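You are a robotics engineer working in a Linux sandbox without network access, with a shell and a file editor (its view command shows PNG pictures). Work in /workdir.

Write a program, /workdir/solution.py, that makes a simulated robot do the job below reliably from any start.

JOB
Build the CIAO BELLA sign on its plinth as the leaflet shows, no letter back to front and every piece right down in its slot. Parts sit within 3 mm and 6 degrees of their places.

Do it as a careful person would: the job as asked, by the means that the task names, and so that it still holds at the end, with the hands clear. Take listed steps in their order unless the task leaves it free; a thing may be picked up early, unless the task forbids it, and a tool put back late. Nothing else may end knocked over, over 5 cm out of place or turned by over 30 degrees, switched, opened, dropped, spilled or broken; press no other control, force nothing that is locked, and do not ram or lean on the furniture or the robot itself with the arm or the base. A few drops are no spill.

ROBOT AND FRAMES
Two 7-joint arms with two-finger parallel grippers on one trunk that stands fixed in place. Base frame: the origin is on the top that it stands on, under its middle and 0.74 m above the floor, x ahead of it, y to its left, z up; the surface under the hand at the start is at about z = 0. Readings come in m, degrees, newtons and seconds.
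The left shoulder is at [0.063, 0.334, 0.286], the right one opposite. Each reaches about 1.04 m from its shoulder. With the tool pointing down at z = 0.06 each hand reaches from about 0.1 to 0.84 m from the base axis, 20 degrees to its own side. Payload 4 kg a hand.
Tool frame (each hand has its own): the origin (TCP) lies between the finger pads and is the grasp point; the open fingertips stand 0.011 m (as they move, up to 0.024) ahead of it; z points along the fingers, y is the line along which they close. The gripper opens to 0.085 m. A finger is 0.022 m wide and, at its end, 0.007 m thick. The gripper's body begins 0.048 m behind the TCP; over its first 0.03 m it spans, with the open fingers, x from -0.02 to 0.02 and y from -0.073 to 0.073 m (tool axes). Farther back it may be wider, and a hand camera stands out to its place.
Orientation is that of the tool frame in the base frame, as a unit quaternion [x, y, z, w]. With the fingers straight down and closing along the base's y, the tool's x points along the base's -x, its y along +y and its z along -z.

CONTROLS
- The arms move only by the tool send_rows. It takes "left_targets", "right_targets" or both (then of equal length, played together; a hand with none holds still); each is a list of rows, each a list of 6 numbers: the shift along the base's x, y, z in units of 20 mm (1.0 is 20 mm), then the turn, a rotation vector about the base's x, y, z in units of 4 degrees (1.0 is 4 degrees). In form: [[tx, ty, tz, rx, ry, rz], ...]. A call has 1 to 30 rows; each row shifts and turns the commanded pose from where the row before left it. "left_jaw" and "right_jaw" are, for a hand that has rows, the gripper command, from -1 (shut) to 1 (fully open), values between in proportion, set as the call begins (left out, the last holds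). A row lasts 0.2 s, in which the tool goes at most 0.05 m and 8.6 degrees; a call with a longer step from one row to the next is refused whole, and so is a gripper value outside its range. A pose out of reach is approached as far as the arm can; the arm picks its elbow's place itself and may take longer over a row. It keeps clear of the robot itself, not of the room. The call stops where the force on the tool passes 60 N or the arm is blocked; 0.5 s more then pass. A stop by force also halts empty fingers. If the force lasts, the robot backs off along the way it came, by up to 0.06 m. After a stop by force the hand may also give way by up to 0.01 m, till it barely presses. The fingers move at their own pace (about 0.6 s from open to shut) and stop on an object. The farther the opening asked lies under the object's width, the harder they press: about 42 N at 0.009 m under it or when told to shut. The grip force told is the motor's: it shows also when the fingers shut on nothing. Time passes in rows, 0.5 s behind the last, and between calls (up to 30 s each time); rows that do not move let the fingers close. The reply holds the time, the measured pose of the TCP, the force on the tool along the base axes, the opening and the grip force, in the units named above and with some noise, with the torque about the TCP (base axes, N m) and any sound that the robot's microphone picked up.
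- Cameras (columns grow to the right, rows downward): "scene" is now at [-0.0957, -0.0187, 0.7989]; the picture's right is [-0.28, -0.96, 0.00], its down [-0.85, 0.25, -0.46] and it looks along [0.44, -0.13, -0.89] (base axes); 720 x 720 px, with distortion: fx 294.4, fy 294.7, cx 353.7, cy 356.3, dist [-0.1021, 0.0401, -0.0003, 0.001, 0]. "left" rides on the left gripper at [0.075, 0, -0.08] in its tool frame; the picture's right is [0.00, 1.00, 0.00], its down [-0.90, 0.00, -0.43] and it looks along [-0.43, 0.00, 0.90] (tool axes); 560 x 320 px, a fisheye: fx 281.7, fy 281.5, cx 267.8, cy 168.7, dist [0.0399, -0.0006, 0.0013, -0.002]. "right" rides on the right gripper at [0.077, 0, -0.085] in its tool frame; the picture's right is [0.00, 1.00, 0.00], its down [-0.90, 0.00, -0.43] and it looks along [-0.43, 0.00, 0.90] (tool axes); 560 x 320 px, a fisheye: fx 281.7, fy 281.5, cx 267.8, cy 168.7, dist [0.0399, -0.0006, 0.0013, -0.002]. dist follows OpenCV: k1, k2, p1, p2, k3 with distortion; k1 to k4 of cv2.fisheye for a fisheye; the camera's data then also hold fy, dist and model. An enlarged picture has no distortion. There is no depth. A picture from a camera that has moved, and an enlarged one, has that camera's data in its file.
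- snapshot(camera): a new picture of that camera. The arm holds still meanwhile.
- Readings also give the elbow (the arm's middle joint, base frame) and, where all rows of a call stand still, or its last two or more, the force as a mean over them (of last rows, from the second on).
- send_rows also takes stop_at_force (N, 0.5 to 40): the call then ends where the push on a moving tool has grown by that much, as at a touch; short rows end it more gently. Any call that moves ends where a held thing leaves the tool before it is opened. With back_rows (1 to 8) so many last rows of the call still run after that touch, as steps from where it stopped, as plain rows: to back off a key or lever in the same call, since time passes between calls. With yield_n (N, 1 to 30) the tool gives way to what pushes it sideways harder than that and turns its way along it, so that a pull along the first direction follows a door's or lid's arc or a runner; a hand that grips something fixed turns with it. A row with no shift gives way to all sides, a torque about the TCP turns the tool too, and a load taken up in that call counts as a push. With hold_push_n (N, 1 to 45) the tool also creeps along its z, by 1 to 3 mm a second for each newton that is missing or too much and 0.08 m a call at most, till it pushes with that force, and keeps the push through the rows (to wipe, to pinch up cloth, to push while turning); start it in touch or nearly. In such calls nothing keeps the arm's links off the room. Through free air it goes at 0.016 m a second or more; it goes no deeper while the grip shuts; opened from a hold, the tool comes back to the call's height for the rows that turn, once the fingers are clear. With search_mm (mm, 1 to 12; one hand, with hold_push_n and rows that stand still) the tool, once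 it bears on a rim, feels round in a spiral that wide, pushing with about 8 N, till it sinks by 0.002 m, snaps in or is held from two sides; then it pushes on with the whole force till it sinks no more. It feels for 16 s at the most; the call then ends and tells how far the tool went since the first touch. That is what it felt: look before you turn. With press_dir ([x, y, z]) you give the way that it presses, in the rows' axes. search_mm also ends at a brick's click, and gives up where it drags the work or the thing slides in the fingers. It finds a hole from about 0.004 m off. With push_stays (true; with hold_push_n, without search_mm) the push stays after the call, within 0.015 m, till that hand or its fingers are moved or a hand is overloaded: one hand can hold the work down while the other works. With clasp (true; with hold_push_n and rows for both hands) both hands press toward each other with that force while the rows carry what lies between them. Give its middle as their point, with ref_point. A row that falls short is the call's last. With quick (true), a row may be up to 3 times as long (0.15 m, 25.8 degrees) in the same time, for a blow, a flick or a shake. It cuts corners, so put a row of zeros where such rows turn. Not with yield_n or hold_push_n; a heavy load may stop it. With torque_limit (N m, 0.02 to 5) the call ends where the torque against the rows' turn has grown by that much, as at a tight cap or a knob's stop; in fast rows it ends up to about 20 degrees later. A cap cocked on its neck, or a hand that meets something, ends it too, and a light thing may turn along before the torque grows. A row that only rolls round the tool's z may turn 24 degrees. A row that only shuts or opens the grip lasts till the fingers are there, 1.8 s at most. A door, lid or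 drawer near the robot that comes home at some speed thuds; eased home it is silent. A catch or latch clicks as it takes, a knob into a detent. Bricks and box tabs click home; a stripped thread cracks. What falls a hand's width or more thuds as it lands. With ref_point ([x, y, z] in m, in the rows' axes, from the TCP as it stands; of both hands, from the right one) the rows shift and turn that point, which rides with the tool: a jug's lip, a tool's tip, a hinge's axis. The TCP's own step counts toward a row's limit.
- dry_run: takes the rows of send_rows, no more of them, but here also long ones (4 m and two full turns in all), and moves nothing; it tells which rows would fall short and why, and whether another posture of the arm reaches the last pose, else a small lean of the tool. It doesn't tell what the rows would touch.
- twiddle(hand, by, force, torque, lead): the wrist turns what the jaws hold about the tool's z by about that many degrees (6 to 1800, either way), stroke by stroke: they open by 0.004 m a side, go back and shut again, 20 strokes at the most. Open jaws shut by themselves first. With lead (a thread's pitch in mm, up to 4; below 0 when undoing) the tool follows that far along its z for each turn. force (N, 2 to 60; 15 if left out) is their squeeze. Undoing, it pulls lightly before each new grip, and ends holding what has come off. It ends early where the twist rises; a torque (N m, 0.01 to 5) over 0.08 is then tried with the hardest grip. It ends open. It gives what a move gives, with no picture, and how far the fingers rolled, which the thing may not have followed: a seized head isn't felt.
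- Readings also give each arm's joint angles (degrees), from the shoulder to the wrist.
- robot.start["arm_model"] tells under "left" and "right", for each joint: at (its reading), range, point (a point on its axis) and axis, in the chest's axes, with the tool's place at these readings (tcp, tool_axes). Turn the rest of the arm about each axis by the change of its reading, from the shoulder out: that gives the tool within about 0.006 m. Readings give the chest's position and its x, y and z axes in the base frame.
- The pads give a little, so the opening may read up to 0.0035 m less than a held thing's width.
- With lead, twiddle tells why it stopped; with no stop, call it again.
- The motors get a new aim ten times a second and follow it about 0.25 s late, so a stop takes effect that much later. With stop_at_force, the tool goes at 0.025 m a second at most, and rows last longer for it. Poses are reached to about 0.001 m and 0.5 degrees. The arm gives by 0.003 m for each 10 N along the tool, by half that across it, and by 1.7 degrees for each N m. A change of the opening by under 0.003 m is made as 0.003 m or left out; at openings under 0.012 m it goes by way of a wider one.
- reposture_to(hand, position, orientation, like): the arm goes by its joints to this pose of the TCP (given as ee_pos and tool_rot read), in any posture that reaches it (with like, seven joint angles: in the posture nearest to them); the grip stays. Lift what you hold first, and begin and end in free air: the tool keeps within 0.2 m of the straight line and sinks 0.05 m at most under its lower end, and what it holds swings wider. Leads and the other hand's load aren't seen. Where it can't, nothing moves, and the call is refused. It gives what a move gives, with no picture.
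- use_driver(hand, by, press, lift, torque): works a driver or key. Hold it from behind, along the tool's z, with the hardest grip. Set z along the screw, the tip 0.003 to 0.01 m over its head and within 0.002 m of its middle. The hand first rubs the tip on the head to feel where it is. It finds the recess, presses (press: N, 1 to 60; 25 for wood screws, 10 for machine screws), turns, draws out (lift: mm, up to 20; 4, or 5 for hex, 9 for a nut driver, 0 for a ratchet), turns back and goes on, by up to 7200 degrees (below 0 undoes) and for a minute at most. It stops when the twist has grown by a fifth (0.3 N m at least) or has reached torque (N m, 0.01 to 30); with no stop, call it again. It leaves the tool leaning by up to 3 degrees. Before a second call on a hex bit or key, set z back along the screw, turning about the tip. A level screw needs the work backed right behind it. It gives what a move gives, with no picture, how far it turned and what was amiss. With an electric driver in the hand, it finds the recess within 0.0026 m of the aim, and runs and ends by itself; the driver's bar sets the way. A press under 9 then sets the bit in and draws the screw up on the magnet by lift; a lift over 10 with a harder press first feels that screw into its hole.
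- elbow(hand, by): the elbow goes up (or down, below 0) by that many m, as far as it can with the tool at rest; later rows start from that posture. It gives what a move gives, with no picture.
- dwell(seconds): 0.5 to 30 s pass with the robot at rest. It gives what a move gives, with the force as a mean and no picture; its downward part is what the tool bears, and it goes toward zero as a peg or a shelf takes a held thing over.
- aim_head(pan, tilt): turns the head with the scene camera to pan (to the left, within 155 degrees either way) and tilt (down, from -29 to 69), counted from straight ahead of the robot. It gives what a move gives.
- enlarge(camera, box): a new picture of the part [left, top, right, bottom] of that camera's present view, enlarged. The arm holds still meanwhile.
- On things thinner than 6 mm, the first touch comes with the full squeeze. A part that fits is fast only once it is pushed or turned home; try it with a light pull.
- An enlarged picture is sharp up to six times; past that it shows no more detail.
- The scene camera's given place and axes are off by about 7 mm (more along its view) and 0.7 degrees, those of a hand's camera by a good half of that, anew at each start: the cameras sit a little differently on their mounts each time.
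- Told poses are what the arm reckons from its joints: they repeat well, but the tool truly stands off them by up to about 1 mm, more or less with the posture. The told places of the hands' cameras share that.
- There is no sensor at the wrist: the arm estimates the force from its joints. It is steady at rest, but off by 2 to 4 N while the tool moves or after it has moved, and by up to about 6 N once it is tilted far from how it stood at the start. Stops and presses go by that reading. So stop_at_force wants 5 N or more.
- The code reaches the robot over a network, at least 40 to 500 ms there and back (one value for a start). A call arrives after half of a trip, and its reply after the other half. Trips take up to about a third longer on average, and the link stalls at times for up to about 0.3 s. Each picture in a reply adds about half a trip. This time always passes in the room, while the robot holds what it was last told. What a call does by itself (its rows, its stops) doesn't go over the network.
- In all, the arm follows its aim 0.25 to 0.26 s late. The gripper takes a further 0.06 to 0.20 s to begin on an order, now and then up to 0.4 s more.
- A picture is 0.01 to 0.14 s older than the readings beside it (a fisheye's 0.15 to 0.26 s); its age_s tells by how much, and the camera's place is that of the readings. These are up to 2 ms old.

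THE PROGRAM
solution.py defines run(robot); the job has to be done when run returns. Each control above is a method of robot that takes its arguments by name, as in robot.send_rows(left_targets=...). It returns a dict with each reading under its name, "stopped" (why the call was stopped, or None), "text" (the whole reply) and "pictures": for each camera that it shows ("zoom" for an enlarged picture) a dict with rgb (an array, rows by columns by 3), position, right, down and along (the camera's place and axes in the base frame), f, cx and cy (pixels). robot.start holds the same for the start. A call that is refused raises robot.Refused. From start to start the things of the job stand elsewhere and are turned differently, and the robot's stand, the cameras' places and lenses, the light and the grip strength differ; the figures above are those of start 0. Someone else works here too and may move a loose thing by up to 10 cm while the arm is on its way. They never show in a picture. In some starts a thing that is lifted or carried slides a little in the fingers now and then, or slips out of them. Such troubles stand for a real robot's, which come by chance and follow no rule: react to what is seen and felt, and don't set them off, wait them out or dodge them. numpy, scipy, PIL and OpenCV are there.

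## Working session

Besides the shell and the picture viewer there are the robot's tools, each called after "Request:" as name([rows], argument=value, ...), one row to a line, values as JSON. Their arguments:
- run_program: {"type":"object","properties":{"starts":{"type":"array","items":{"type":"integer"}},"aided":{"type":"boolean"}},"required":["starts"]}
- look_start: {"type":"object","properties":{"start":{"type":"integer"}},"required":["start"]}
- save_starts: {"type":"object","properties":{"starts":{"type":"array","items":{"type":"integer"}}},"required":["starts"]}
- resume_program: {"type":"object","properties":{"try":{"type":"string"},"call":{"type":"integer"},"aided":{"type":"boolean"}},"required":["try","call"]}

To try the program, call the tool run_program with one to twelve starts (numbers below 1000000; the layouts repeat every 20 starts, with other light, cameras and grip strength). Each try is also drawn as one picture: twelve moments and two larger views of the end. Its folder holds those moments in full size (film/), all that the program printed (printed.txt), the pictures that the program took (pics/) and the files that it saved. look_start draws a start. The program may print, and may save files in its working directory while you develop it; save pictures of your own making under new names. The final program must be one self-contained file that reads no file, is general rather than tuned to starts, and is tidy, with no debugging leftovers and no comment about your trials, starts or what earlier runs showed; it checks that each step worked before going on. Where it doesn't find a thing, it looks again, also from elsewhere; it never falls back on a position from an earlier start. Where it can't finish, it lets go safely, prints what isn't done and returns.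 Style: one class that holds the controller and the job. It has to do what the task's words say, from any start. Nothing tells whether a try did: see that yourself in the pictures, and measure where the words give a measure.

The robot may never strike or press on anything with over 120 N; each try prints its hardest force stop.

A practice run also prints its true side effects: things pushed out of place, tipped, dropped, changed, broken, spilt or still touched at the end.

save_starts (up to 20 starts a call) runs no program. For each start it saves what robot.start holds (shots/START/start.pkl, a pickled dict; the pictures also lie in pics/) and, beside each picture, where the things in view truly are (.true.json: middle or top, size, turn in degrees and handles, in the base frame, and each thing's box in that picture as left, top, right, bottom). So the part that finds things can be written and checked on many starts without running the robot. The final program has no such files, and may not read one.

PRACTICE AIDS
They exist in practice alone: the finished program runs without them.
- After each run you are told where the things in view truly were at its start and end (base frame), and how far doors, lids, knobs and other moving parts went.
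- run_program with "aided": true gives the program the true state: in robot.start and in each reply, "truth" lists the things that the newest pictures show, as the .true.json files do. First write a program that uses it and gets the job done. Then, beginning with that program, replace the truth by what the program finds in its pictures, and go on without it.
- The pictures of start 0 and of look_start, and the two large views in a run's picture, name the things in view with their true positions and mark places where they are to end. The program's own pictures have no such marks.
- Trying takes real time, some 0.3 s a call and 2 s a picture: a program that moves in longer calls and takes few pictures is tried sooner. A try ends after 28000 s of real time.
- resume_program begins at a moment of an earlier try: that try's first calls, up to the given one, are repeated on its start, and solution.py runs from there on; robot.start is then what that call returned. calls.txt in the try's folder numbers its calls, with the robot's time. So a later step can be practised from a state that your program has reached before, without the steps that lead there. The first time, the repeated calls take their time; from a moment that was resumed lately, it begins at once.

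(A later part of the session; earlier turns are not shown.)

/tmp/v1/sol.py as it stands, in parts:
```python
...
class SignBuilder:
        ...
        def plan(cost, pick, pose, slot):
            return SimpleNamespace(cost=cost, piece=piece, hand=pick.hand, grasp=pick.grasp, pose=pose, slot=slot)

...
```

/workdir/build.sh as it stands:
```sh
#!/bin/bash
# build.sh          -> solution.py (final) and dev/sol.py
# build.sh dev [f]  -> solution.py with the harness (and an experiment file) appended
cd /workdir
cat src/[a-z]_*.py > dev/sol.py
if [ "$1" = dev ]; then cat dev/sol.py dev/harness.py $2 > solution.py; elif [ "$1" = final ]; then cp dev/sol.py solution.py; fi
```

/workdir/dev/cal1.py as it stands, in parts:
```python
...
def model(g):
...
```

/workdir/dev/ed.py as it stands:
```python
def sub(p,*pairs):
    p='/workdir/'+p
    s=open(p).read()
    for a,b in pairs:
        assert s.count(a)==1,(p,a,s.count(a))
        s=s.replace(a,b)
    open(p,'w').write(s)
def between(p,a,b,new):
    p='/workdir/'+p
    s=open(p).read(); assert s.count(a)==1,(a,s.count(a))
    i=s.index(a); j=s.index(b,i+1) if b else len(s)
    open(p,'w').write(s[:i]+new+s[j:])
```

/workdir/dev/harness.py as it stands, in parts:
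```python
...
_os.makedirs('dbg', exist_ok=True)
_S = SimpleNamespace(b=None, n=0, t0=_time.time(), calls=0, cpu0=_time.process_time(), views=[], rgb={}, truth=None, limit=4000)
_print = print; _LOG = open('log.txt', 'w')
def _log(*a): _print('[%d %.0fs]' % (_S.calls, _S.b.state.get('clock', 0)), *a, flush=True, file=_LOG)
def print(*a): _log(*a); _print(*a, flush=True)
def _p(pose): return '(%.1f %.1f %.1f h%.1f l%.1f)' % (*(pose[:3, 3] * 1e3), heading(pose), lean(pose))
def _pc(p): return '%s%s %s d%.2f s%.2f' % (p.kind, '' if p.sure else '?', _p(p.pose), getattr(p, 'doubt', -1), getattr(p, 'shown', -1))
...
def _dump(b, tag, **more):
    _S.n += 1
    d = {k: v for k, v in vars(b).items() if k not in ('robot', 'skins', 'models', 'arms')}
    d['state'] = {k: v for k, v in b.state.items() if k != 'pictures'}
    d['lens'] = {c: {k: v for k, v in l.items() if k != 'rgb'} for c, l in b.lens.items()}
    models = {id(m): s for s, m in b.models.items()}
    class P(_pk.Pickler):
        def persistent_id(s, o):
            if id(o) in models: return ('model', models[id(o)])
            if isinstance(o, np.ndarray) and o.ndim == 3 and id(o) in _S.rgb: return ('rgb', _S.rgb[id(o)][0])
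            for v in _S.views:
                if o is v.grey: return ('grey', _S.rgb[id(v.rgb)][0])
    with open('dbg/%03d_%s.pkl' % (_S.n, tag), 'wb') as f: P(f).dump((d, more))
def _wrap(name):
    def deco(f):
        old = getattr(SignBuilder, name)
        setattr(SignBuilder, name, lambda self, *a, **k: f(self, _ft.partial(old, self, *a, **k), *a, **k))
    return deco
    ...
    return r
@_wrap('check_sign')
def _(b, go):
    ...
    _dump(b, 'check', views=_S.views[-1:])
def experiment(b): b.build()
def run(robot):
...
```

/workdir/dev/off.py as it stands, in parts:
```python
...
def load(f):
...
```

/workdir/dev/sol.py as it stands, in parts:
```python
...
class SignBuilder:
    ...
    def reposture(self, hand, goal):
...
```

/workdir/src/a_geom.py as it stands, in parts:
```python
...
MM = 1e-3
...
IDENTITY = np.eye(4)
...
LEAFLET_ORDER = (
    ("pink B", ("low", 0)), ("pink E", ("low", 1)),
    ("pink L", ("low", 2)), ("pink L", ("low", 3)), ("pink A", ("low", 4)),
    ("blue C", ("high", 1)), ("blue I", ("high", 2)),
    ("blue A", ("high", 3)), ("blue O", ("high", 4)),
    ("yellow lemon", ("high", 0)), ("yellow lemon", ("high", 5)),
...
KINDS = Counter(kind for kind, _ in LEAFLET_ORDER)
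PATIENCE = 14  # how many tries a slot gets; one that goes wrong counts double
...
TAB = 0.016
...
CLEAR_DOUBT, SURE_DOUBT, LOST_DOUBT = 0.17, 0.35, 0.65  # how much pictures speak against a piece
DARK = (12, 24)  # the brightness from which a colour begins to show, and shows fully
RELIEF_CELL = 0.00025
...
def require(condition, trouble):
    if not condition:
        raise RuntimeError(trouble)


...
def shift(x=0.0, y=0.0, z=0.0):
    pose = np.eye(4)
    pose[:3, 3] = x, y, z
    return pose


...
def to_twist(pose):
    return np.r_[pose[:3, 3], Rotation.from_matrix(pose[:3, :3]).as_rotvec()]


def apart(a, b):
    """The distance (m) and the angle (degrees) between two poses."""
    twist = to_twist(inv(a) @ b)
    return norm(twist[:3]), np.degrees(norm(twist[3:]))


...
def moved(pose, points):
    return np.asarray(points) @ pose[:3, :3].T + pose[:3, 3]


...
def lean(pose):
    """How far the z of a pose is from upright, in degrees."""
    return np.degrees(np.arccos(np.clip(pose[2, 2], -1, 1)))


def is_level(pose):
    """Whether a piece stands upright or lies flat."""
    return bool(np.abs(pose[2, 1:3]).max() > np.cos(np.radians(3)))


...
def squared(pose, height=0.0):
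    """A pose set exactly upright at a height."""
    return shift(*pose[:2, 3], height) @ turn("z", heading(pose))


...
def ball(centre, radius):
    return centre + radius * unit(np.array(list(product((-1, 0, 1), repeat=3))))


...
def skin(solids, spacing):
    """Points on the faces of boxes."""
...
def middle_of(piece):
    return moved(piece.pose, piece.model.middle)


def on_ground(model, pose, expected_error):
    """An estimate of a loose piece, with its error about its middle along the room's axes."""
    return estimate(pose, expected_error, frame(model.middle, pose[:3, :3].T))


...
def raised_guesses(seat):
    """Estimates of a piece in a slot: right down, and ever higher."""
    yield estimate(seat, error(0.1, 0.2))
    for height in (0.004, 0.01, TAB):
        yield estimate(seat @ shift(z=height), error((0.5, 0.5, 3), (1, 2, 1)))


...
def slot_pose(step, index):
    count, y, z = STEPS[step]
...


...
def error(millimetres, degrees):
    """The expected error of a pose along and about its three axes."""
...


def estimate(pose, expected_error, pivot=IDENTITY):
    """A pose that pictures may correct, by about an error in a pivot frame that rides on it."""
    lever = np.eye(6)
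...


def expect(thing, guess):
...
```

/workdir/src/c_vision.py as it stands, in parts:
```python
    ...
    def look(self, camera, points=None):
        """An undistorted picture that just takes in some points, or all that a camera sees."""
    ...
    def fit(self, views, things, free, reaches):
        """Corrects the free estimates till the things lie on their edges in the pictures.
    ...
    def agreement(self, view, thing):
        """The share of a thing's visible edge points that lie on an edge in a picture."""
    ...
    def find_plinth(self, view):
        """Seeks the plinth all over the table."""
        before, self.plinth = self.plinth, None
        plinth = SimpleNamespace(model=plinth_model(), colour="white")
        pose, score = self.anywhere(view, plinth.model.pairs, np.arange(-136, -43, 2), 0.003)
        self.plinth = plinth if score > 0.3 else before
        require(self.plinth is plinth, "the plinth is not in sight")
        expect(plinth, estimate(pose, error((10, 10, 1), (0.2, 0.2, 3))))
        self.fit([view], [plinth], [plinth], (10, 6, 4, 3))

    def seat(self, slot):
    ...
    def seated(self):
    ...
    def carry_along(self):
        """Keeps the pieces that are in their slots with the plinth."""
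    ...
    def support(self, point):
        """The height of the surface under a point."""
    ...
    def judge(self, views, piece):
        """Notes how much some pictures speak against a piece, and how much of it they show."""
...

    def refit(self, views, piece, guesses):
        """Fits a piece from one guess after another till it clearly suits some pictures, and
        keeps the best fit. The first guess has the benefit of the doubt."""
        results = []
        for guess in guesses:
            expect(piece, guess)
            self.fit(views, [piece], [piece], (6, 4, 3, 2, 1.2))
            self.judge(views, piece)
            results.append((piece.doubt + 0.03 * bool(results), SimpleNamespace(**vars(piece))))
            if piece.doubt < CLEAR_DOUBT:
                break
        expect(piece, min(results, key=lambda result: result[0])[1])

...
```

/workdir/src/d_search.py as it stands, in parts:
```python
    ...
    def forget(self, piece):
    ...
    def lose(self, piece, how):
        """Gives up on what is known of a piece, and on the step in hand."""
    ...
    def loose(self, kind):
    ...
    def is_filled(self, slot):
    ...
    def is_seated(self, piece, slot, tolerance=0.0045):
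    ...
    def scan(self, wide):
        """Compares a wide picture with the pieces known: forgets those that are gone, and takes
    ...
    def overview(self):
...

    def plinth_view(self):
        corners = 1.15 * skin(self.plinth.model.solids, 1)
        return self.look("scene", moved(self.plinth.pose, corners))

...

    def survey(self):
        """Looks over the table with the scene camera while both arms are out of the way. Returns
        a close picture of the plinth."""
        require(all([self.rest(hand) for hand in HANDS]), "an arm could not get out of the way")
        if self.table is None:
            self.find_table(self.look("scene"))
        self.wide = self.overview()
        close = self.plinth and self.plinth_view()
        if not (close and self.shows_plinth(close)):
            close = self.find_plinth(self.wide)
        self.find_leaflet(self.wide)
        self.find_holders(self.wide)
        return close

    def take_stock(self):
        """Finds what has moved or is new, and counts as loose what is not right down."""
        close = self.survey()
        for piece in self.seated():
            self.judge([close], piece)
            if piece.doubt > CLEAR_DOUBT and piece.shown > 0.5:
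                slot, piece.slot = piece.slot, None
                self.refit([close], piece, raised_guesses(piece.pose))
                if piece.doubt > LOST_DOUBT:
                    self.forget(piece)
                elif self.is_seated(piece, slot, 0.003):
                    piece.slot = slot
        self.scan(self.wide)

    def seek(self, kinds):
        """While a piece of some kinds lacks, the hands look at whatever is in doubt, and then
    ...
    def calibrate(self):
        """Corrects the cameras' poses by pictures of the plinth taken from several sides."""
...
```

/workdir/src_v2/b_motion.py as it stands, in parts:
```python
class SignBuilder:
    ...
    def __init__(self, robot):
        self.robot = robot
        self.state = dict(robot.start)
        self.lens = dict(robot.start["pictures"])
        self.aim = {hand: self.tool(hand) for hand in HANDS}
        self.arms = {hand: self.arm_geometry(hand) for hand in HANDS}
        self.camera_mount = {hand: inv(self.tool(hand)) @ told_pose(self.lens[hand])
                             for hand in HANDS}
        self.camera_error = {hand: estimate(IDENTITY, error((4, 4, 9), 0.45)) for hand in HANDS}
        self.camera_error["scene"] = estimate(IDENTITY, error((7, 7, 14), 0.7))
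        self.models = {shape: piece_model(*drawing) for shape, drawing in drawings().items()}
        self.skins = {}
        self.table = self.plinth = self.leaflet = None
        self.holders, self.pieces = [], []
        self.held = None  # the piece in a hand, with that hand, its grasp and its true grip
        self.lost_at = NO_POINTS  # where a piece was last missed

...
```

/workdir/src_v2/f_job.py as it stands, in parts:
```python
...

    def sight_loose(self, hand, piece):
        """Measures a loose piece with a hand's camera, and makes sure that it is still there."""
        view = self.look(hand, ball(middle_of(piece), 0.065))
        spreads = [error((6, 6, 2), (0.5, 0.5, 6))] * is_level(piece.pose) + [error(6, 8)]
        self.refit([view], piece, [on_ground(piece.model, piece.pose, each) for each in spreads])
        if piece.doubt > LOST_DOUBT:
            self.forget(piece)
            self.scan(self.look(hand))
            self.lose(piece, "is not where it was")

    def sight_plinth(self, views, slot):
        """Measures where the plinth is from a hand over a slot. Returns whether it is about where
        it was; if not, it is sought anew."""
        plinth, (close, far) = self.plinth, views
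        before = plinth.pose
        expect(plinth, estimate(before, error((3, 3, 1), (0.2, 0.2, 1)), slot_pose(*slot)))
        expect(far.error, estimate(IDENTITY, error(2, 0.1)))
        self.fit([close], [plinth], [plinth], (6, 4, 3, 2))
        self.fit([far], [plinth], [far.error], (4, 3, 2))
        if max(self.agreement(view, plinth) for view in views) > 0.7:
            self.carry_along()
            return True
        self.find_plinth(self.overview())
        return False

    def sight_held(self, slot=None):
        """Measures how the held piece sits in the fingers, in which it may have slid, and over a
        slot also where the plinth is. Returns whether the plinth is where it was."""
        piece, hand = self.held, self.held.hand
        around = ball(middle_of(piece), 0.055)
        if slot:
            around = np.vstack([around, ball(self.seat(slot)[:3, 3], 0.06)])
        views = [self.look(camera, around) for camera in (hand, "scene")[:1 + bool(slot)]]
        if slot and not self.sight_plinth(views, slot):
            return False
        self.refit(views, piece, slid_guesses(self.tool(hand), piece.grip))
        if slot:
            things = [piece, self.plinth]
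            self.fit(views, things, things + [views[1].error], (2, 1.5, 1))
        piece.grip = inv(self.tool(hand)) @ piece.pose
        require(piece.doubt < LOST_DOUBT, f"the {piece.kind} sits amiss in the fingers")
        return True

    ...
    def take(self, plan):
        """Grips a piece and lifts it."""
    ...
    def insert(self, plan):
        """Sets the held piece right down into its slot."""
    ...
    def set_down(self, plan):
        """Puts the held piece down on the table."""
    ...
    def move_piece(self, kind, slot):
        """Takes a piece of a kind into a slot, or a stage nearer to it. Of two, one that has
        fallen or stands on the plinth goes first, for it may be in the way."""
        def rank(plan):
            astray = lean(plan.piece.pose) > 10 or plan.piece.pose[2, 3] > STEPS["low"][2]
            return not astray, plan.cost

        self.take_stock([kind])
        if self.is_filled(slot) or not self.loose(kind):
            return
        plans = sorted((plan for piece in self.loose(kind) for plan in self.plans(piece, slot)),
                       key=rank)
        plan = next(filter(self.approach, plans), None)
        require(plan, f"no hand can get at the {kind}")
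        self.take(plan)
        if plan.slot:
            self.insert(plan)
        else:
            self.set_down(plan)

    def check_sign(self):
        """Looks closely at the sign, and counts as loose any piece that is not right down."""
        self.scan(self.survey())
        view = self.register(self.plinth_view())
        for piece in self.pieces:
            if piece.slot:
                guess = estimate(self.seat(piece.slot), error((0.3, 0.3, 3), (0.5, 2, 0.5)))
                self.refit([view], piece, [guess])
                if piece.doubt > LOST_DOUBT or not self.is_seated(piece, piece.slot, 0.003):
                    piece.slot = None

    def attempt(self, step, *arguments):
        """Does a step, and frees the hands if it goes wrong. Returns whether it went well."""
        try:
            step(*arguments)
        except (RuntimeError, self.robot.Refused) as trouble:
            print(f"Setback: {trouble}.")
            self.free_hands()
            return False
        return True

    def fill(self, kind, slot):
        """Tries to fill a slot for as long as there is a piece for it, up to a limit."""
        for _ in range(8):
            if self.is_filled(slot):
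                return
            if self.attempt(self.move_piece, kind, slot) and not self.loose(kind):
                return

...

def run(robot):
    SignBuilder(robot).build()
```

```bash
cd /workdir/dev; python - <<'E'
from ed import *
sub('src/b_motion.py',("        self.table = self.plinth = self.leaflet = None\n","        self.wide = None  # the latest picture of the whole table\n        self.table = self.plinth = self.leaflet = None\n"))
sub('src/a_geom.py',("DARK = (12, 24)","FAIR_AGREEMENT = 0.62  # the share of the plinth's edges that a picture has to bear out\nDARK = (12, 24)"))
sub('src/c_vision.py',
('''        """Seeks the plinth all over the table."""
''','''        """Seeks the plinth all over the table. Returns a close picture of it."""
'''),
('''        self.fit([view], [plinth], [plinth], (10, 6, 4, 3))
''','''        self.fit([view], [plinth], [plinth], (10, 6, 4))
        close = self.plinth_view()
        self.fit([close], [plinth], [plinth], (6, 4, 3, 2))
        return close

    def plinth_view(self):
        corners = 1.15 * skin(self.plinth.model.solids, 1)
        return self.look("scene", moved(self.plinth.pose, corners))

    def shows_plinth(self, view):
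        """Whether the plinth is about where a picture shows it, which is then shifted to suit."""
        expect(view.error, estimate(IDENTITY, error(2, 0.1)))
        self.fit([view], [self.plinth], [view.error], (4, 3, 2))
        return self.agreement(view, self.plinth) > FAIR_AGREEMENT
'''))
between('src/d_search.py','    def plinth_view(self):','    def survey(self):','')
sub('src/d_search.py',
('''        for piece in self.seated():
            self.judge([close], piece)
            if piece.doubt > CLEAR_DOUBT and piece.shown > 0.5:
                slot, piece.slot = piece.slot, None
                self.refit([close], piece, raised_guesses(piece.pose))
                if piece.doubt > LOST_DOUBT:
                    self.forget(piece)
                elif self.is_seated(piece, slot, 0.003):
                    piece.slot = slot
        self.scan(self.wide)
''','''        if self.agreement(close, self.plinth) > FAIR_AGREEMENT:
            for piece in self.seated():
                self.check_seated(close, piece)
        self.scan(self.wide)
'''),
('''    def take_stock(self):
        """Finds what has moved or is new, and counts as loose what is not right down."""
''','''    def check_seated(self, view, piece):
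        """Counts a piece as loose if a picture shows that it is not right down in its slot."""
        self.judge([view], piece)
        if piece.doubt > CLEAR_DOUBT and piece.shown > 0.5:
            slot, piece.slot = piece.slot, None
            self.refit([view], piece, raised_guesses(piece.pose))
            if piece.doubt > LOST_DOUBT:
                self.forget(piece)
            elif self.is_seated(piece, slot, 0.003):
                piece.slot = slot

    def take_stock(self):
        """Checks what has been built, and finds what has moved or is new."""
'''))
between('src/f_job.py','    def sight_loose(self','    def sight_held(','''    def sight_loose(self, hand, piece):
        """Measures a loose piece with a hand's camera, and makes sure that it is still there."""
        view, pose = self.look(hand, ball(middle_of(piece), 0.065)), piece.pose
        guesses = [(pose, error((6, 6, 1), (0.5, 0.5, 6)))] * is_level(pose) + [(pose, error(6, 8))]
        if lean(pose) < 3:
            standing = squared(pose, max(TAB, self.support(pose[:3, 3])))
            guesses[0] = standing, error((6, 6, 0.3), (0.2, 0.2, 6))
        self.refit([view], piece, (on_ground(piece.model, *guess) for guess in guesses), 0.1)
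        if piece.doubt > LOST_DOUBT:
            self.forget(piece)
            self.scan(self.look(hand))
            self.lose(piece, "is not where it was")

    def sight_plinth(self, views, slot):
        """Measures where the plinth is from a hand over a slot. Returns whether it is about where
        it was; if not, it is sought anew."""
        plinth, (close, far) = self.plinth, views
        expect(plinth, estimate(squared(plinth.pose), error((3, 3, 0.7), (0.15, 0.15, 1)),
                                slot_pose(*slot)))
        self.fit([close], [plinth], [plinth], (6, 4, 3, 2))
        if self.shows_plinth(far) or self.agreement(close, plinth) > 0.75:
            return True
        self.find_plinth(self.overview())
        return False

''')
sub('src/c_vision.py',
('''    def refit(self, views, piece, guesses):
        """Fits a piece from one guess after another till it clearly suits some pictures, and
        keeps the best fit. The first guess has the benefit of the doubt."""''','''    def refit(self, views, piece, guesses, benefit=0.03):
        """Fits a piece from one guess after another till it clearly suits some pictures, and
        keeps the best fit. The first guess has some benefit of the doubt."""'''),
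("piece.doubt + 0.03 * bool(results)","piece.doubt + benefit * bool(results)"))
sub('src/f_job.py',
('''        self.survey()
        self.calibrate()
        self.take_stock(KINDS)
''','''        self.survey()
        self.calibrate()
        self.take_stock()
        self.seek(KINDS)
'''),
('''        self.take_stock([kind])
        if self.is_filled(slot) or not self.loose(kind):
            return
''','''        self.seek([kind])
        if self.is_filled(slot):
            return
        require(self.loose(kind), f"the {kind} is not to be found")
'''),
('''        self.take(plan)
        if plan.slot:
            self.insert(plan)
        else:
            self.set_down(plan)
''','''        plan.grasp.cost += 1  # stays if this goes wrong, so that other grasps get their turn
        self.take(plan)
        if plan.slot:
            self.insert(plan)
        else:
            self.set_down(plan)
        plan.grasp.cost -= 1
'''))
between('src/f_job.py','    def check_sign(self):','    def attempt(','')
between('src/f_job.py','    def fill(self','def run(robot)','''    def succeeds(self, step):
        return any(self.attempt(step) for _ in range(3))

    def build(self):
        """Works on the first empty slot in the leaflet's order, after a fresh look each time."""
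        tries, ready = Counter(), self.succeeds(self.get_ready)
        while (checked := ready and self.succeeds(self.take_stock)):
            empty = [(kind, slot) for kind, slot in LEAFLET_ORDER if not self.is_filled(slot)]
            kind, slot = next((step for step in empty if tries[step] < PATIENCE), (None, None))
            if kind is None:
                break
            tries[kind, slot] += 1 if self.attempt(self.move_piece, kind, slot) else 2
        self.report(checked)

    def report(self, checked):
        undone = [] if checked else ["the last look at the sign"]
        undone += [f"the {kind} in slot {index + 1} of the {step} step"
                   for kind, (step, index) in LEAFLET_ORDER if not self.is_filled((step, index))]
        print(f"Not done: {', '.join(undone)}." if undone else "The sign is built.")


''')
sub('dev/harness.py',("limit=4000","limit=1500"),
("('robot', 'skins', 'models', 'arms')","('robot', 'skins', 'models', 'arms', 'wide')"))
between('dev/harness.py',"@_wrap('check_sign')","def experiment(b)",'''@_wrap('take_stock')
def _(b, go):
    _S.chk = []; go()
    if _S.chk: _log('  check', *_S.chk)
@_wrap('check_seated')
def _(b, go, view, p):
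    s = p.slot; go(); _S.chk.append('%s%.2f' % (p.kind.split()[1][0], p.doubt))
    if not p.slot: _log('  UNSEATED', _pc(p), _p(inv(b.seat(s)) @ p.pose)); _dump(b, 'check', views=[view], piece=p)
@_wrap('shows_plinth')
def _(b, go, view):
    r = go()
    if not r: _log('  plinth not shown %.2f' % b.agreement(view, b.plinth))
    return r
''')
E
cd ..; ./build.sh; awk 'length>100' src/*.py; cat > dev/t16.py <<'E'
# the check of the sign on the dumps of the final check
from off import *
import glob
for f in sys.argv[1:]:
    b,m=load(f); v=m.views[0]
    for p in b.pieces:
        p.slot=min((s for _,s in LEAFLET_ORDER),key=lambda s:apart(b.seat(s),p.pose)[0])
    b.plinth.pose=squared(b.plinth.pose); b.carry_along()
    t=time.time(); r=b.shows_plinth(v); print(f,r,b.agreement(v,b.plinth),to_twist(v.error.pose).round(4))
    for p in b.seated(): b.check_seated(v,p)
    print([(p.kind.split()[1],bool(p.slot),round(float(p.doubt),2)) for p in b.pieces],'%.1fs'%(time.time()-t))
    for dz in (2,3,4,6,10):
        out=[]
        for p in b.seated():
            old=p.pose; p.pose=shift(z=-dz*MM)@old; b.judge([v],p); out.append(p.doubt); p.pose=old
        print(dz,np.round(out,2))
E
python dev/t16.py runs/013_start{1,3,12}/dbg/*_check.pkl runs/013_start6/dbg/220_check.pkl
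```

```text
runs/013_start1/dbg/217_check.pkl True 0.8008752735229759 [-0.001 -0.001 -0.    -0.001  0.001  0.002]
[('L', True, 0.12), ('L', True, 0.11), ('A', True, 0.06), ('E', True, 0.1), ('B', True, 0.1), ('C', True, 0.12), ('I', True, 0.13), ('O', True, 0.09), ('A', True, 0.11), ('lemon', True, 0.14), ('lemon', True, 0.17)] 3.8s
2 [0.18 0.17 0.15 0.14 0.17 0.23 0.16 0.2  0.31 0.35 0.34]
3 [0.26 0.22 0.3  0.2  0.3  0.37 0.24 0.33 0.36 0.44 0.43]
4 [0.29 0.26 0.36 0.31 0.38 0.45 0.32 0.42 0.45 0.47 0.49]
6 [0.35 0.36 0.5  0.37 0.48 0.53 0.39 0.54 0.55 0.58 0.57]
10 [0.4  0.4  0.54 0.36 0.48 0.65 0.53 0.61 0.59 0.69 0.69]
runs/013_start3/dbg/191_check.pkl True 0.8119469026548672 [ 0.002 -0.    -0.001 -0.001 -0.002 -0.   ]
[('A', True, 0.1), ('L', True, 0.17), ('B', True, 0.11), ('L', True, 0.09), ('E', True, 0.1), ('I', True, 0.14), ('C', True, 0.1), ('O', True, 0.09), ('A', True, 0.08), ('lemon', True, 0.17), ('lemon', True, 0.1)] 2.2s
2 [0.19 0.21 0.16 0.14 0.15 0.18 0.33 0.16 0.2  0.46 0.36]
3 [0.3  0.27 0.32 0.17 0.21 0.31 0.45 0.31 0.34 0.54 0.43]
4 [0.4  0.36 0.36 0.23 0.29 0.35 0.51 0.39 0.52 0.6  0.48]
6 [0.52 0.47 0.44 0.33 0.37 0.49 0.59 0.54 0.59 0.67 0.55]
10 [0.65 0.54 0.44 0.41 0.4  0.62 0.73 0.66 0.64 0.77 0.64]
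runs/013_start12/dbg/245_check.pkl True 0.8401727861771058 [-0.     0.     0.     0.001 -0.001  0.002]
[('L', True, 0.14), ('E', True, 0.12), ('A', True, 0.07), ('L', True, 0.1), ('B', True, 0.06), ('C', True, 0.14), ('O', True, 0.06), ('A', True, 0.09), ('I', True, 0.13), ('lemon', True, 0.12), ('lemon', True, 0.11)] 2.9s
2 [0.17 0.16 0.11 0.16 0.14 0.37 0.31 0.29 0.18 0.34 0.37]
3 [0.17 0.23 0.18 0.17 0.27 0.46 0.38 0.37 0.26 0.43 0.44]
4 [0.23 0.32 0.32 0.24 0.34 0.55 0.46 0.43 0.34 0.46 0.5 ]
6 [0.31 0.41 0.51 0.34 0.46 0.63 0.53 0.53 0.47 0.59 0.57]
10 [0.39 0.41 0.61 0.42 0.51 0.73 0.62 0.57 0.6  0.66 0.66]
runs/013_start6/dbg/220_check.pkl True 0.8294392523364486 [ 0.     0.    -0.001  0.    -0.002  0.001]
[('L', True, 0.14), ('A', True, 0.06), ('L', True, 0.11), ('E', True, 0.08), ('B', True, 0.11), ('C', True, 0.12), ('A', True, 0.06), ('O', True, 0.05), ('I', True, 0.12), ('lemon', True, 0.12), ('lemon', True, 0.13)] 2.4s
2 [0.14 0.17 0.22 0.1  0.1  0.29 0.14 0.25 0.27 0.35 0.41]
3 [0.18 0.3  0.26 0.16 0.13 0.35 0.25 0.35 0.39 0.46 0.5 ]
4 [0.2  0.39 0.35 0.22 0.28 0.44 0.41 0.46 0.44 0.49 0.56]
6 [0.35 0.51 0.41 0.35 0.38 0.54 0.56 0.55 0.54 0.56 0.65]
10 [0.4  0.62 0.45 0.42 0.46 0.67 0.71 0.63 0.63 0.65 0.77]
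```

```bash
cd /workdir; ./build.sh dev; rm -rf runs/012_* runs/008_* runs/009_*
```

```text
(no output)
```

Request:
run_program(starts=[2,9,4,14], aided=true)

```text
start 2: the program ran to its end; ended at 923 s after 384 calls; force stops 0; side effects: none; picture: runs/014_start2/film.png
truly, at the start (base frame, m): pink b letter middle [0.347, -0.437, 0.046], turned -75.0 degrees; pink e letter middle [0.284, 0.256, 0.046], turned 70.0 degrees; pink l letter middle [0.403, -0.352, 0.046], turned -75.0 degrees; pink l letter middle [0.378, 0.294, 0.046], turned 70.0 degrees; pink a letter middle [0.437, -0.483, 0.046], turned -75.0 degrees; wooden lemon middle [0.186, -0.192, 0.036], turned 100.0 degrees; blue c letter middle [0.355, 0.23, 0.046], turned 70.0 degrees; blue i letter middle [0.33, -0.371, 0.046], turned -75.0 degrees; blue a letter middle [0.331, 0.384, 0.046], turned -110.0 degrees; blue o letter middle [0.308, 0.32, 0.046], turned -110.0 degrees; wooden lemon middle [0.217, 0.329, 0.036], turned -26.0 degrees; slotted letter holder middle [0.383, -0.427, 0.011], turned -75.0 degrees; stepped sign plinth middle [0.308, -0.06, 0.046], turned -90.0 degrees; leaflet middle [0.605, 0.04, 0.133], turned -78.0 degrees; slotted letter holder middle [0.343, 0.307, 0.011], turned -110.0 degrees
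truly, at the end (base frame, m): pink b letter middle [0.275, 0.056, 0.05], turned -91.0 degrees; pink e letter middle [0.275, -0.002, 0.05], turned -90.0 degrees; pink l letter middle [0.275, -0.06, 0.05], turned -90.0 degrees; pink l letter middle [0.275, -0.118, 0.05], turned -90.0 degrees; pink a letter middle [0.275, -0.176, 0.05], turned -90.0 degrees; wooden lemon middle [0.337, 0.085, 0.112], turned -90.0 degrees; blue c letter middle [0.337, 0.027, 0.116], turned -90.0 degrees; blue i letter middle [0.337, -0.031, 0.116], turned -90.0 degrees; blue a letter middle [0.337, -0.089, 0.116], turned -90.0 degrees; blue o letter middle [0.337, -0.147, 0.116], turned -90.0 degrees; wooden lemon middle [0.337, -0.205, 0.112], turned 90.0 degrees; slotted letter holder middle [0.383, -0.427, 0.011], turned -75.0 degrees
The sign is built.
real 1742 s, cpu 358 s

start 9: the program ran to its end; ended at 869 s after 385 calls; force stops 0; side effects: none; picture: runs/014_start9/film.png
truly, at the start (base frame, m): pink b letter middle [0.315, -0.385, 0.046], turned -86.0 degrees; pink e letter middle [0.304, 0.219, 0.046], turned 88.0 degrees; pink l letter middle [0.385, -0.312, 0.046], turned -86.0 degrees; pink l letter middle [0.382, 0.284, 0.046], turned 88.0 degrees; pink a letter middle [0.394, -0.447, 0.046], turned -86.0 degrees; wooden lemon middle [0.517, -0.519, 0.036], turned -147.0 degrees; blue c letter middle [0.379, 0.216, 0.046], turned 88.0 degrees; blue i letter middle [0.31, -0.317, 0.046], turned -86.0 degrees; blue a letter middle [0.309, 0.355, 0.046], turned -92.0 degrees; blue o letter middle [0.307, 0.287, 0.046], turned -92.0 degrees; wooden lemon middle [0.114, 0.142, 0.036], turned -32.0 degrees; leaflet middle [0.574,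 -0.027, 0.133], turned -97.0 degrees; slotted letter holder middle [0.352, -0.382, 0.011], turned -86.0 degrees; stepped sign plinth middle [0.308, -0.06, 0.046], turned -90.0 degrees; slotted letter holder middle [0.344, 0.285, 0.011], turned -92.0 degrees
truly, at the end (base frame, m): pink b letter middle [0.275, 0.056, 0.05], turned -90.0 degrees; pink e letter middle [0.275, -0.002, 0.05], turned -90.0 degrees; pink l letter middle [0.275, -0.06, 0.05], turned -90.0 degrees; pink l letter middle [0.275, -0.118, 0.05], turned -90.0 degrees; pink a letter middle [0.275, -0.176, 0.05], turned -90.0 degrees; wooden lemon middle [0.337, -0.205, 0.112], turned 90.0 degrees; blue c letter middle [0.337, 0.027, 0.116], turned -90.0 degrees; blue i letter middle [0.337, -0.031, 0.116], turned -90.0 degrees; blue a letter middle [0.337, -0.089, 0.116], turned -90.0 degrees; blue o letter middle [0.337, -0.147, 0.116], turned -90.0 degrees; wooden lemon middle [0.337, 0.085, 0.112], turned -90.0 degrees; slotted letter holder middle [0.352, -0.382, 0.011], turned -86.0 degrees
The sign is built.
real 1645 s, cpu 350 s

start 4: the program ran to its end; ended at 1099 s after 528 calls; force stops 0; side effects: none; picture: runs/014_start4/film.png
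truly, at the start (base frame, m): pink b letter middle [0.18, -0.373, 0.046], turned -94.0 degrees; pink e letter middle [0.151, 0.198, 0.046], turned 80.0 degrees; pink l letter middle [0.26, -0.311, 0.046], turned -94.0 degrees; pink l letter middle [0.237, 0.252, 0.046], turned 80.0 degrees; pink a letter middle [0.25, -0.446, 0.046], turned -94.0 degrees; wooden lemon middle [0.407, -0.526, 0.036], turned -102.0 degrees; blue c letter middle [0.224, 0.185, 0.046], turned 80.0 degrees; blue i letter middle [0.185, -0.305, 0.046], turned -94.0 degrees; blue a letter middle [0.175, 0.332, 0.046], turned -100.0 degrees; blue o letter middle [0.163, 0.265, 0.046], turned -100.0 degrees; wooden lemon middle [0.388, 0.354, 0.036], turned 156.0 degrees; leaflet middle [0.552, -0.043, 0.133], turned -99.0 degrees; stepped sign plinth middle [0.258, -0.06, 0.046], turned -90.0 degrees; slotted letter holder middle [0.217, -0.376, 0.011], turned -94.0 degrees
truly, at the end (base frame, m): pink b letter middle [0.225, 0.056, 0.05], turned -90.0 degrees; pink e letter middle [0.225, -0.002, 0.05], turned -90.0 degrees; pink l letter middle [0.225, -0.06, 0.05], turned -90.0 degrees; pink l letter middle [0.225, -0.118, 0.05], turned -90.0 degrees; pink a letter middle [0.225, -0.176, 0.05], turned -90.0 degrees; wooden lemon middle [0.287, -0.205, 0.112], turned 90.0 degrees; blue c letter middle [0.287, 0.027, 0.116], turned -90.0 degrees; blue i letter middle [0.287, -0.031, 0.116], turned -90.0 degrees; blue a letter middle [0.287, -0.089, 0.116], turned 90.0 degrees; blue o letter middle [0.287, -0.147, 0.116], turned -90.0 degrees; wooden lemon middle [0.287, 0.085, 0.112], turned -90.0 degrees; slotted letter holder middle [0.219, -0.376, 0.011], turned -94.0 degrees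; square green bottle middle [0.214, -0.935, 0.05], turned -70.0 degrees
The sign is built.
real 2220 s, cpu 452 s

start 14: the program ran to its end; ended at 1045 s after 477 calls; force stops 0; side effects: none; picture: runs/014_start14/film.png
truly, at the start (base frame, m): pink b letter middle [0.22, -0.431, 0.046], turned -85.0 degrees; pink e letter middle [0.159, 0.198, 0.046], turned 83.0 degrees; pink l letter middle [0.289, -0.357, 0.046], turned -85.0 degrees; pink l letter middle [0.242, 0.256, 0.046], turned 83.0 degrees; pink a letter middle [0.3, -0.493, 0.046], turned -85.0 degrees; wooden lemon middle [0.145, -0.456, 0.036], turned 46.0 degrees; blue c letter middle [0.234, 0.189, 0.046], turned 83.0 degrees; blue i letter middle [0.214, -0.364, 0.046], turned -85.0 degrees; blue a letter middle [0.176, 0.333, 0.046], turned -97.0 degrees; blue o letter middle [0.168, 0.265, 0.046], turned -97.0 degrees; wooden lemon middle [0.387, 0.143, 0.036], turned 77.0 degrees; leaflet middle [0.552, -0.07, 0.133], turned -97.0 degrees; slotted letter holder middle [0.257, -0.428, 0.011], turned -85.0 degrees; stepped sign plinth middle [0.258, -0.11, 0.046], turned -90.0 degrees
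truly, at the end (base frame, m): pink b letter middle [0.225, 0.006, 0.05], turned -90.0 degrees; pink e letter middle [0.225, -0.053, 0.05], turned -90.0 degrees; pink l letter middle [0.225, -0.168, 0.05], turned -90.0 degrees; pink l letter middle [0.226, -0.11, 0.05], turned -90.0 degrees; pink a letter middle [0.226, -0.226, 0.05], turned -90.0 degrees; wooden lemon middle [0.288, -0.255, 0.112], turned -90.0 degrees; blue c letter middle [0.287, -0.023, 0.116], turned -91.0 degrees; blue i letter middle [0.287, -0.081, 0.116], turned -90.0 degrees; blue a letter middle [0.287, -0.139, 0.116], turned -90.0 degrees; blue o letter middle [0.288, -0.197, 0.116], turned -90.0 degrees; wooden lemon middle [0.287, 0.035, 0.112], turned -90.0 degrees; slotted letter holder middle [0.257, -0.428, 0.011], turned -85.0 degrees
The sign is built.
real 2046 s, cpu 406 s
```

```bash
cd /workdir; cat > dev/sum.sh <<'E'
#!/bin/bash
# summary of a run's log
for d in "$@"; do echo "== $d"; grep -v "survey\|reposture.*True\|  loose\|  held\|  follow\|  + \|  check\|forget" $d/log.txt | cut -c1-190
python3 - $d/log.txt <<'P'
import sys,re
import numpy as np
for l in open(sys.argv[1]):
    m=re.search(r'held d(\S+) slid \[(.*?)\] \[(.*?)\]',l)
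    if m:
        v=np.array(m.group(2).split(),float); a=np.array(m.group(3).split(),float)
        if np.abs(v).max()>3.5 or np.abs(a).max()>5 or float(m.group(1))>.3: print(l.strip()[:150])
    m=re.search(r'loose .* d(\S+) s',l)
    if m and float(m.group(1))>.35: print(l.strip()[:150])
    if 'follow 12' in l: print(l.strip()[:150])
print([l for l in open(sys.argv[1]) if '  check' in l][-1:])
P
done
E
chmod +x dev/sum.sh; dev/sum.sh runs/014_start4 runs/014_start14
```

```text
== runs/014_start4
[12 19s] table namespace(far=np.float64(0.7299999999999996), left=np.float64(0.6200000000000017), right=np.float64(-0.6999999999999995)) plinth (259.0 -62.7 0.4 h-90.9 l0.5)
[41 100s] calibrated (258.5 -59.6 0.1 h-90.1 l0.0) left [-5.2  0.6  0.3  1.3  1.3 -0.4] right [ 0.5 -0.3  3.4 -1.7 -1.9  6.4] scene [ -6.5   3.2   0.4   1.7   3.6 -16.2]
[41 100s]     s 1.00 l 1.00 l 1.00 l 1.00 r 1.00 r 1.00 r 1.00 s 1.00
[58 150s] APPROACH True pink B (180.5 -372.8 20.8 h-94.5 l0.2) d0.07 s1.00 right lean 52 w16 cost 5.3 (380.0 -400.0 16.0 h-120.0 l0.0) [-53.  36.  24. 134. -28.  69.   9.]
[80 184s] APPROACH True pink B (379.8 -400.3 16.1 h-119.9 l0.3) d0.08 s1.00 right lean 0 w16 cost 1.6 ('low', 0) [-15.  18.  -4. 122.   3.  40.  69.]
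[107 225s] plans 4 cpu 6 pink E (152.4 198.8 19.3 h79.5 l0.0) d0.11 s1.00
[110 243s] APPROACH True pink E (152.4 198.8 19.3 h79.5 l0.0) d0.11 s1.00 left lean 22 w16 cost 5.1 (380.0 200.0 16.0 h60.0 l0.0) [ 52.  17. -28. 134.  19.  53.   6.]
[130 270s] plans 3 cpu 5 pink E (379.3 198.6 16.0 h60.2 l0.1) d0.13 s0.98
[133 284s] APPROACH True pink E (379.3 198.6 16.0 h60.2 l0.1) d0.13 s0.98 left lean 0 w16 cost 1.3 ('low', 1) [ 16.  20. -10. 120.   6.  41. -90.]
[164 346s] APPROACH True pink L (260.6 -310.6 20.4 h-95.2 l0.3) d0.08 s1.00 left lean 0 w16 cost 1.7 ('low', 2) [72. 57. -1. 46.  0. 77. 23.]
[194 400s] APPROACH True pink L (237.9 251.9 20.5 h79.5 l0.3) d0.09 s1.00 right lean 0 w16 cost 2.0 ('low', 3) [72. 47. -1. 67.  1. 66.  6.]
[221 443s] plans 5 cpu 5 pink A (250.5 -447.1 20.0 h85.4 l0.2) d0.06 s1.00
[225 463s] APPROACH True pink A (250.5 -447.1 20.0 h85.4 l0.2) d0.06 s1.00 right lean 12 w16 cost 6.1 (380.0 -400.0 16.0 h60.0 l0.0) [-39.  11.   7. 134. -15.  43. 143.]
[247 498s] APPROACH True pink A (380.9 -399.1 16.1 h60.2 l0.4) d0.13 s0.95 right lean 12 w16 cost 2.7 ('low', 4) [ -7.  22.  -7. 119.  18.  47.  48.]
[278 556s] APPROACH True blue C (225.7 185.0 20.9 h79.6 l0.3) d0.10 s0.98 right lean 0 w16 cost 1.4 ('high', 1) [71. 39. -2. 83.  1. 58.  7.]
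[296 582s] stop: stopped in row 3 (right hand): it sank and bears again, or is held from two sides; the commanded pose is now t
[305 600s] plans 5 cpu 5 blue I (186.8 -306.2 17.9 h85.4 l0.2) d0.11 s0.99
[310 625s] APPROACH True blue I (186.8 -306.2 17.9 h85.4 l0.2) d0.11 s0.99 left lean 42 w16 cost 6.8 (380.0 -320.0 16.0 h60.0 l0.0) [  72.   38.    1.  106. -104.   16.  122.]
[337 677s] APPROACH True blue I (380.2 -321.2 16.1 h59.9 l0.2) d0.08 s0.92 right lean 0 w16 cost 1.0 ('high', 2) [-17.  19. -23. 123.  12.  40.  46.]
[367 750s] APPROACH True blue A (176.9 333.5 19.6 h79.3 l0.2) d0.08 s0.95 left lean 52 w16 cost 5.3 (340.0 280.0 16.0 h90.0 l0.0) [-41.  36.  22. 135. -26.  67.   8.]
[386 776s] plans 3 cpu 9 blue A (340.3 284.1 18.3 h90.2 l13.2) d0.18 s0.90
[389 796s] APPROACH True blue A (340.3 284.1 18.3 h90.2 l13.2) d0.18 s0.90 left lean 13 w16 cost 1.3 ('high', 3) [  20.   17.   -5.  126.   19.   44. -131.]
[420 864s] APPROACH True blue O (163.9 265.6 21.5 h79.8 l0.1) d0.06 s0.98 left lean 42 w16 cost 5.8 (340.0 280.0 16.0 h90.0 l0.0) [ 75.  26.  -2. 135.  19.  60.   8.]
[440 891s] plans 3 cpu 5 blue O (340.2 280.1 16.6 h90.1 l2.7) d0.14 s0.92
[444 914s] APPROACH True blue O (340.2 280.1 16.6 h90.1 l2.7) d0.14 s0.92 right lean 3 w16 cost 1.4 ('high', 4) [64. 57. -2. 46. -0. 75. 26.]
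[470 968s] plans 3 cpu 6 yellow lemon (405.9 -524.7 16.7 h78.5 l0.1) d0.08 s0.94
[473 992s] APPROACH True yellow lemon (389.4 354.1 15.9 h155.2 l0.1) d0.06 s0.96 left lean 0 w16 cost 1.2 ('high', 0) [ -5.  21.   0. 124.  -1.  36.  30.]
[502 1050s] APPROACH True yellow lemon (405.9 -524.7 16.7 h78.5 l0.1) d0.08 s0.94 right lean 0 w16 cost 1.4 ('high', 5) [-26.  27.   6. 112.  -4.  42. 112.]
[528 1098s] The sign is built.
[528 1098s] real 2220 s, cpu 452 s
[296 585s]   follow 12 [0, 0, -1] 3 STOP off [  0.    0.7 -14.5] F [-0.8, 2.0, -1.5] w 0.016 43.1 2.6s
[341 681s]   loose blue I (382.0 -322.3 15.9 h59.7 l0.0) d0.36 s0.80 moved [ 0.1 -0.4 -0.1]
[380 766s]   held d0.18 slid [ 4.2 -0.2 -4.2] [  0.2 -13.2   0. ]
[401 817s]   held d0.09 slid [-3.6  0.1 -3.7] [ 0.   9.6 -0.3] in slot (-3.7 0.9 91.9 h-0.8 l9.6) plinth moved [-0.  -1.   0.1] agree [0.83 0.86]
['[528 1098s]   check L0.13 A0.11 L0.10 B0.10 E0.07 C0.10 A0.11 I0.10 O0.07 l0.11 l0.17\n']
== runs/014_start14
[12 22s] table namespace(far=np.float64(0.7199999999999996), left=np.float64(0.5900000000000016), right=np.float64(-0.7499999999999996)) plinth (261.0 -109.3 0.7 h-90.3 l0.1)
[41 105s] calibrated (257.6 -110.9 -0.1 h-89.9 l0.1) left [-0.4  1.6 -5.2 -4.3 -5.2 -0.7] right [ 1.8 -6.2  1.5  2.1  1.5 -6. ] scene [ 1.3  1.7 -0.5 -2.7  0.3 -5.6]
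[41 105s]     s 1.00 l 1.00 l 1.00 l 1.00 r 1.00 r 1.00 r 1.00 s 1.00
[59 157s] APPROACH True pink B (221.0 -433.5 19.6 h-84.9 l0.2) d0.05 s1.00 right lean 32 w16 cost 4.6 (420.0 -370.0 16.0 h-60.0 l0.0) [-47.  23.  13. 128. -21.  61. -10.]
[81 195s] APPROACH True pink B (420.4 -370.5 16.0 h-59.8 l0.1) d0.06 s0.97 right lean 0 w16 cost 1.5 ('low', 0) [-20.  23. -18. 117.  10.  42. 115.]
[111 253s] REFUSED reposture_to it found no way there; nothing moved
[111 253s] reposture right False [ -71.  -43. -124.   97.  -50.   54.   49.] -> [79. 32.  0. 98. -2. 37.  7.]
[112 253s] APPROACH True pink E (160.0 197.4 18.9 h84.0 l0.2) d0.11 s1.00 right lean 12 w16 cost 4.6 (380.0 270.0 16.0 h60.0 l0.0) [ -71.  -43. -124.   97.  -50.   54.   49.]
[122 266s] REFUSED reposture_to it found no way there; nothing moved
[122 266s] reposture right False [ -98.  -55. -126.   61.  -48.   70.   26.] -> [62. 47.  0. 62.  1. 59. -2.]
[132 281s] plans 3 cpu 4 pink E (380.2 270.1 16.2 h60.1 l0.9) d0.07 s0.94
[135 298s] APPROACH True pink E (380.2 270.1 16.2 h60.1 l0.9) d0.07 s0.94 left lean 1 w16 cost 1.4 ('low', 1) [ 20.  18.  12. 124.  -7.  40. -63.]
[152 323s] stop: stopped in row 3 (left hand): it sank and bears again, or is held from two sides; the commanded pose is now th
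[164 355s] REFUSED reposture_to it found no way there; nothing moved
[164 355s] reposture right False [ -85.  -58. -120.   65.  -48.   80.   41.] -> [72. 48.  0. 66. -0. 66. 12.]
[165 355s] APPROACH True pink L (242.0 255.6 19.7 h84.0 l0.3) d0.10 s1.00 right lean 0 w16 cost 2.0 ('low', 2) [ -85.  -58. -120.   65.  -48.   80.   41.]
[199 429s] APPROACH True pink L (289.2 -358.5 20.0 h-85.7 l0.3) d0.13 s1.00 left lean 12 w16 cost 3.4 ('low', 3) [70. 55. -0. 51. -4. 62. 17.]
[229 488s] APPROACH True pink A (301.6 -494.6 20.3 h94.7 l0.2) d0.04 s1.00 right lean 12 w16 cost 3.9 ('low', 4) [-36.  12. -16. 135.  28.  32.  92.]
[247 514s] stop: stopped in row 3 (right hand): it sank and bears again, or is held from two sides; the commanded pose is now t
[260 549s] APPROACH True blue C (233.7 188.0 20.4 h83.0 l0.2) d0.11 s0.98 right lean 0 w16 cost 1.2 ('high', 1) [70. 40. -2. 81.  1. 59. 11.]
[290 624s] APPROACH True blue I (215.2 -365.9 18.7 h95.4 l0.1) d0.11 s0.98 right lean 32 w16 cost 4.0 ('high', 2) [-46.  19.   6. 137. -23.  54. -14.]
[315 672s] plans 3 cpu 6 blue A (175.5 332.5 20.5 h83.0 l0.1) d0.08 s0.92
[318 691s] APPROACH True blue A (175.5 332.5 20.5 h83.0 l0.1) d0.08 s0.92 left lean 52 w16 cost 5.3 (380.0 350.0 16.0 h90.0 l0.0) [-50.  35.  13. 136. -24.  64.   4.]
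[337 714s] plans 3 cpu 5 blue A (380.2 348.9 16.4 h90.3 l2.0) d0.07 s0.67
[340 735s] APPROACH True blue A (380.2 348.9 16.4 h90.3 l2.0) d0.07 s0.67 left lean 2 w16 cost 1.4 ('high', 3) [-15.  18. -12. 124.   3.  39.  91.]
[366 776s] plans 4 cpu 9 blue O (167.1 264.5 21.3 h83.2 l0.1) d0.08 s0.98
[370 802s] APPROACH True blue O (167.1 264.5 21.3 h83.2 l0.1) d0.08 s0.98 left lean 32 w16 cost 5.7 (380.0 350.0 16.0 h90.0 l0.0) [ 67.  17.  -3. 139.  18.  55.  12.]
[390 830s] plans 3 cpu 6 blue O (379.8 353.7 17.5 h90.1 l8.0) d0.15 s0.89
[393 851s] APPROACH True blue O (379.8 353.7 17.5 h90.1 l8.0) d0.15 s0.89 left lean 8 w16 cost 1.5 ('high', 4) [  0.  17.  -5. 124.  14.  40.  75.]
[419 895s] plans 3 cpu 5 yellow lemon (143.8 -457.9 17.1 h46.5 l0.2) d0.16 s0.88
[422 915s] APPROACH True yellow lemon (386.4 141.9 15.8 h76.5 l0.0) d0.08 s0.96 left lean 0 w16 cost 0.9 ('high', 0) [  17.   26.  -18.  115.   12.   40. -119.]
[452 982s] APPROACH True yellow lemon (143.8 -457.9 17.1 h46.5 l0.2) d0.16 s0.88 right lean 52 w16 cost 3.8 ('high', 5) [ -4.  41. -22. 140.  41.  61. -13.]
[477 1044s] The sign is built.
[477 1044s] real 2046 s, cpu 406 s
[152 326s]   follow 12 [0, 0, -1] 3 STOP off [  0.7   0.  -14.7] F [-0.9, -1.3, 0.1] w 0.016 37.0 2.7s
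[247 517s]   follow 12 [0, 0, -1] 3 STOP off [  1.5   0.9 -14.7] F [-0.1, 0.2, 0.9] w 0.016 37.0 3.2s
[278 595s]   follow 12 [0, 0, -1] 3  off [ -2.1   1.  -14.9] F [4.0, -2.4, 8.6] w 0.016 37.3 18.4s
[383 818s]   held d0.15 slid [ 3.7 -0.1 -0.1] [-0.  -8.1  0.1]
[456 987s]   loose yellow lemon (143.5 -457.0 16.5 h46.5 l0.1) d0.54 s0.69 moved [ 0.7 -0.1  0.5]
[469 1028s]   follow 12 [0, 0, -1] 3  off [  1.8   0.2 -14.3] F [-9.3, -7.3, 6.2] w 0.016 36.7 18.6s
['[477 1044s]   check A0.07 L0.11 L0.09 B0.06 E0.11 C0.13 I0.11 A0.13 O0.10 l0.13 l0.16\n']
```

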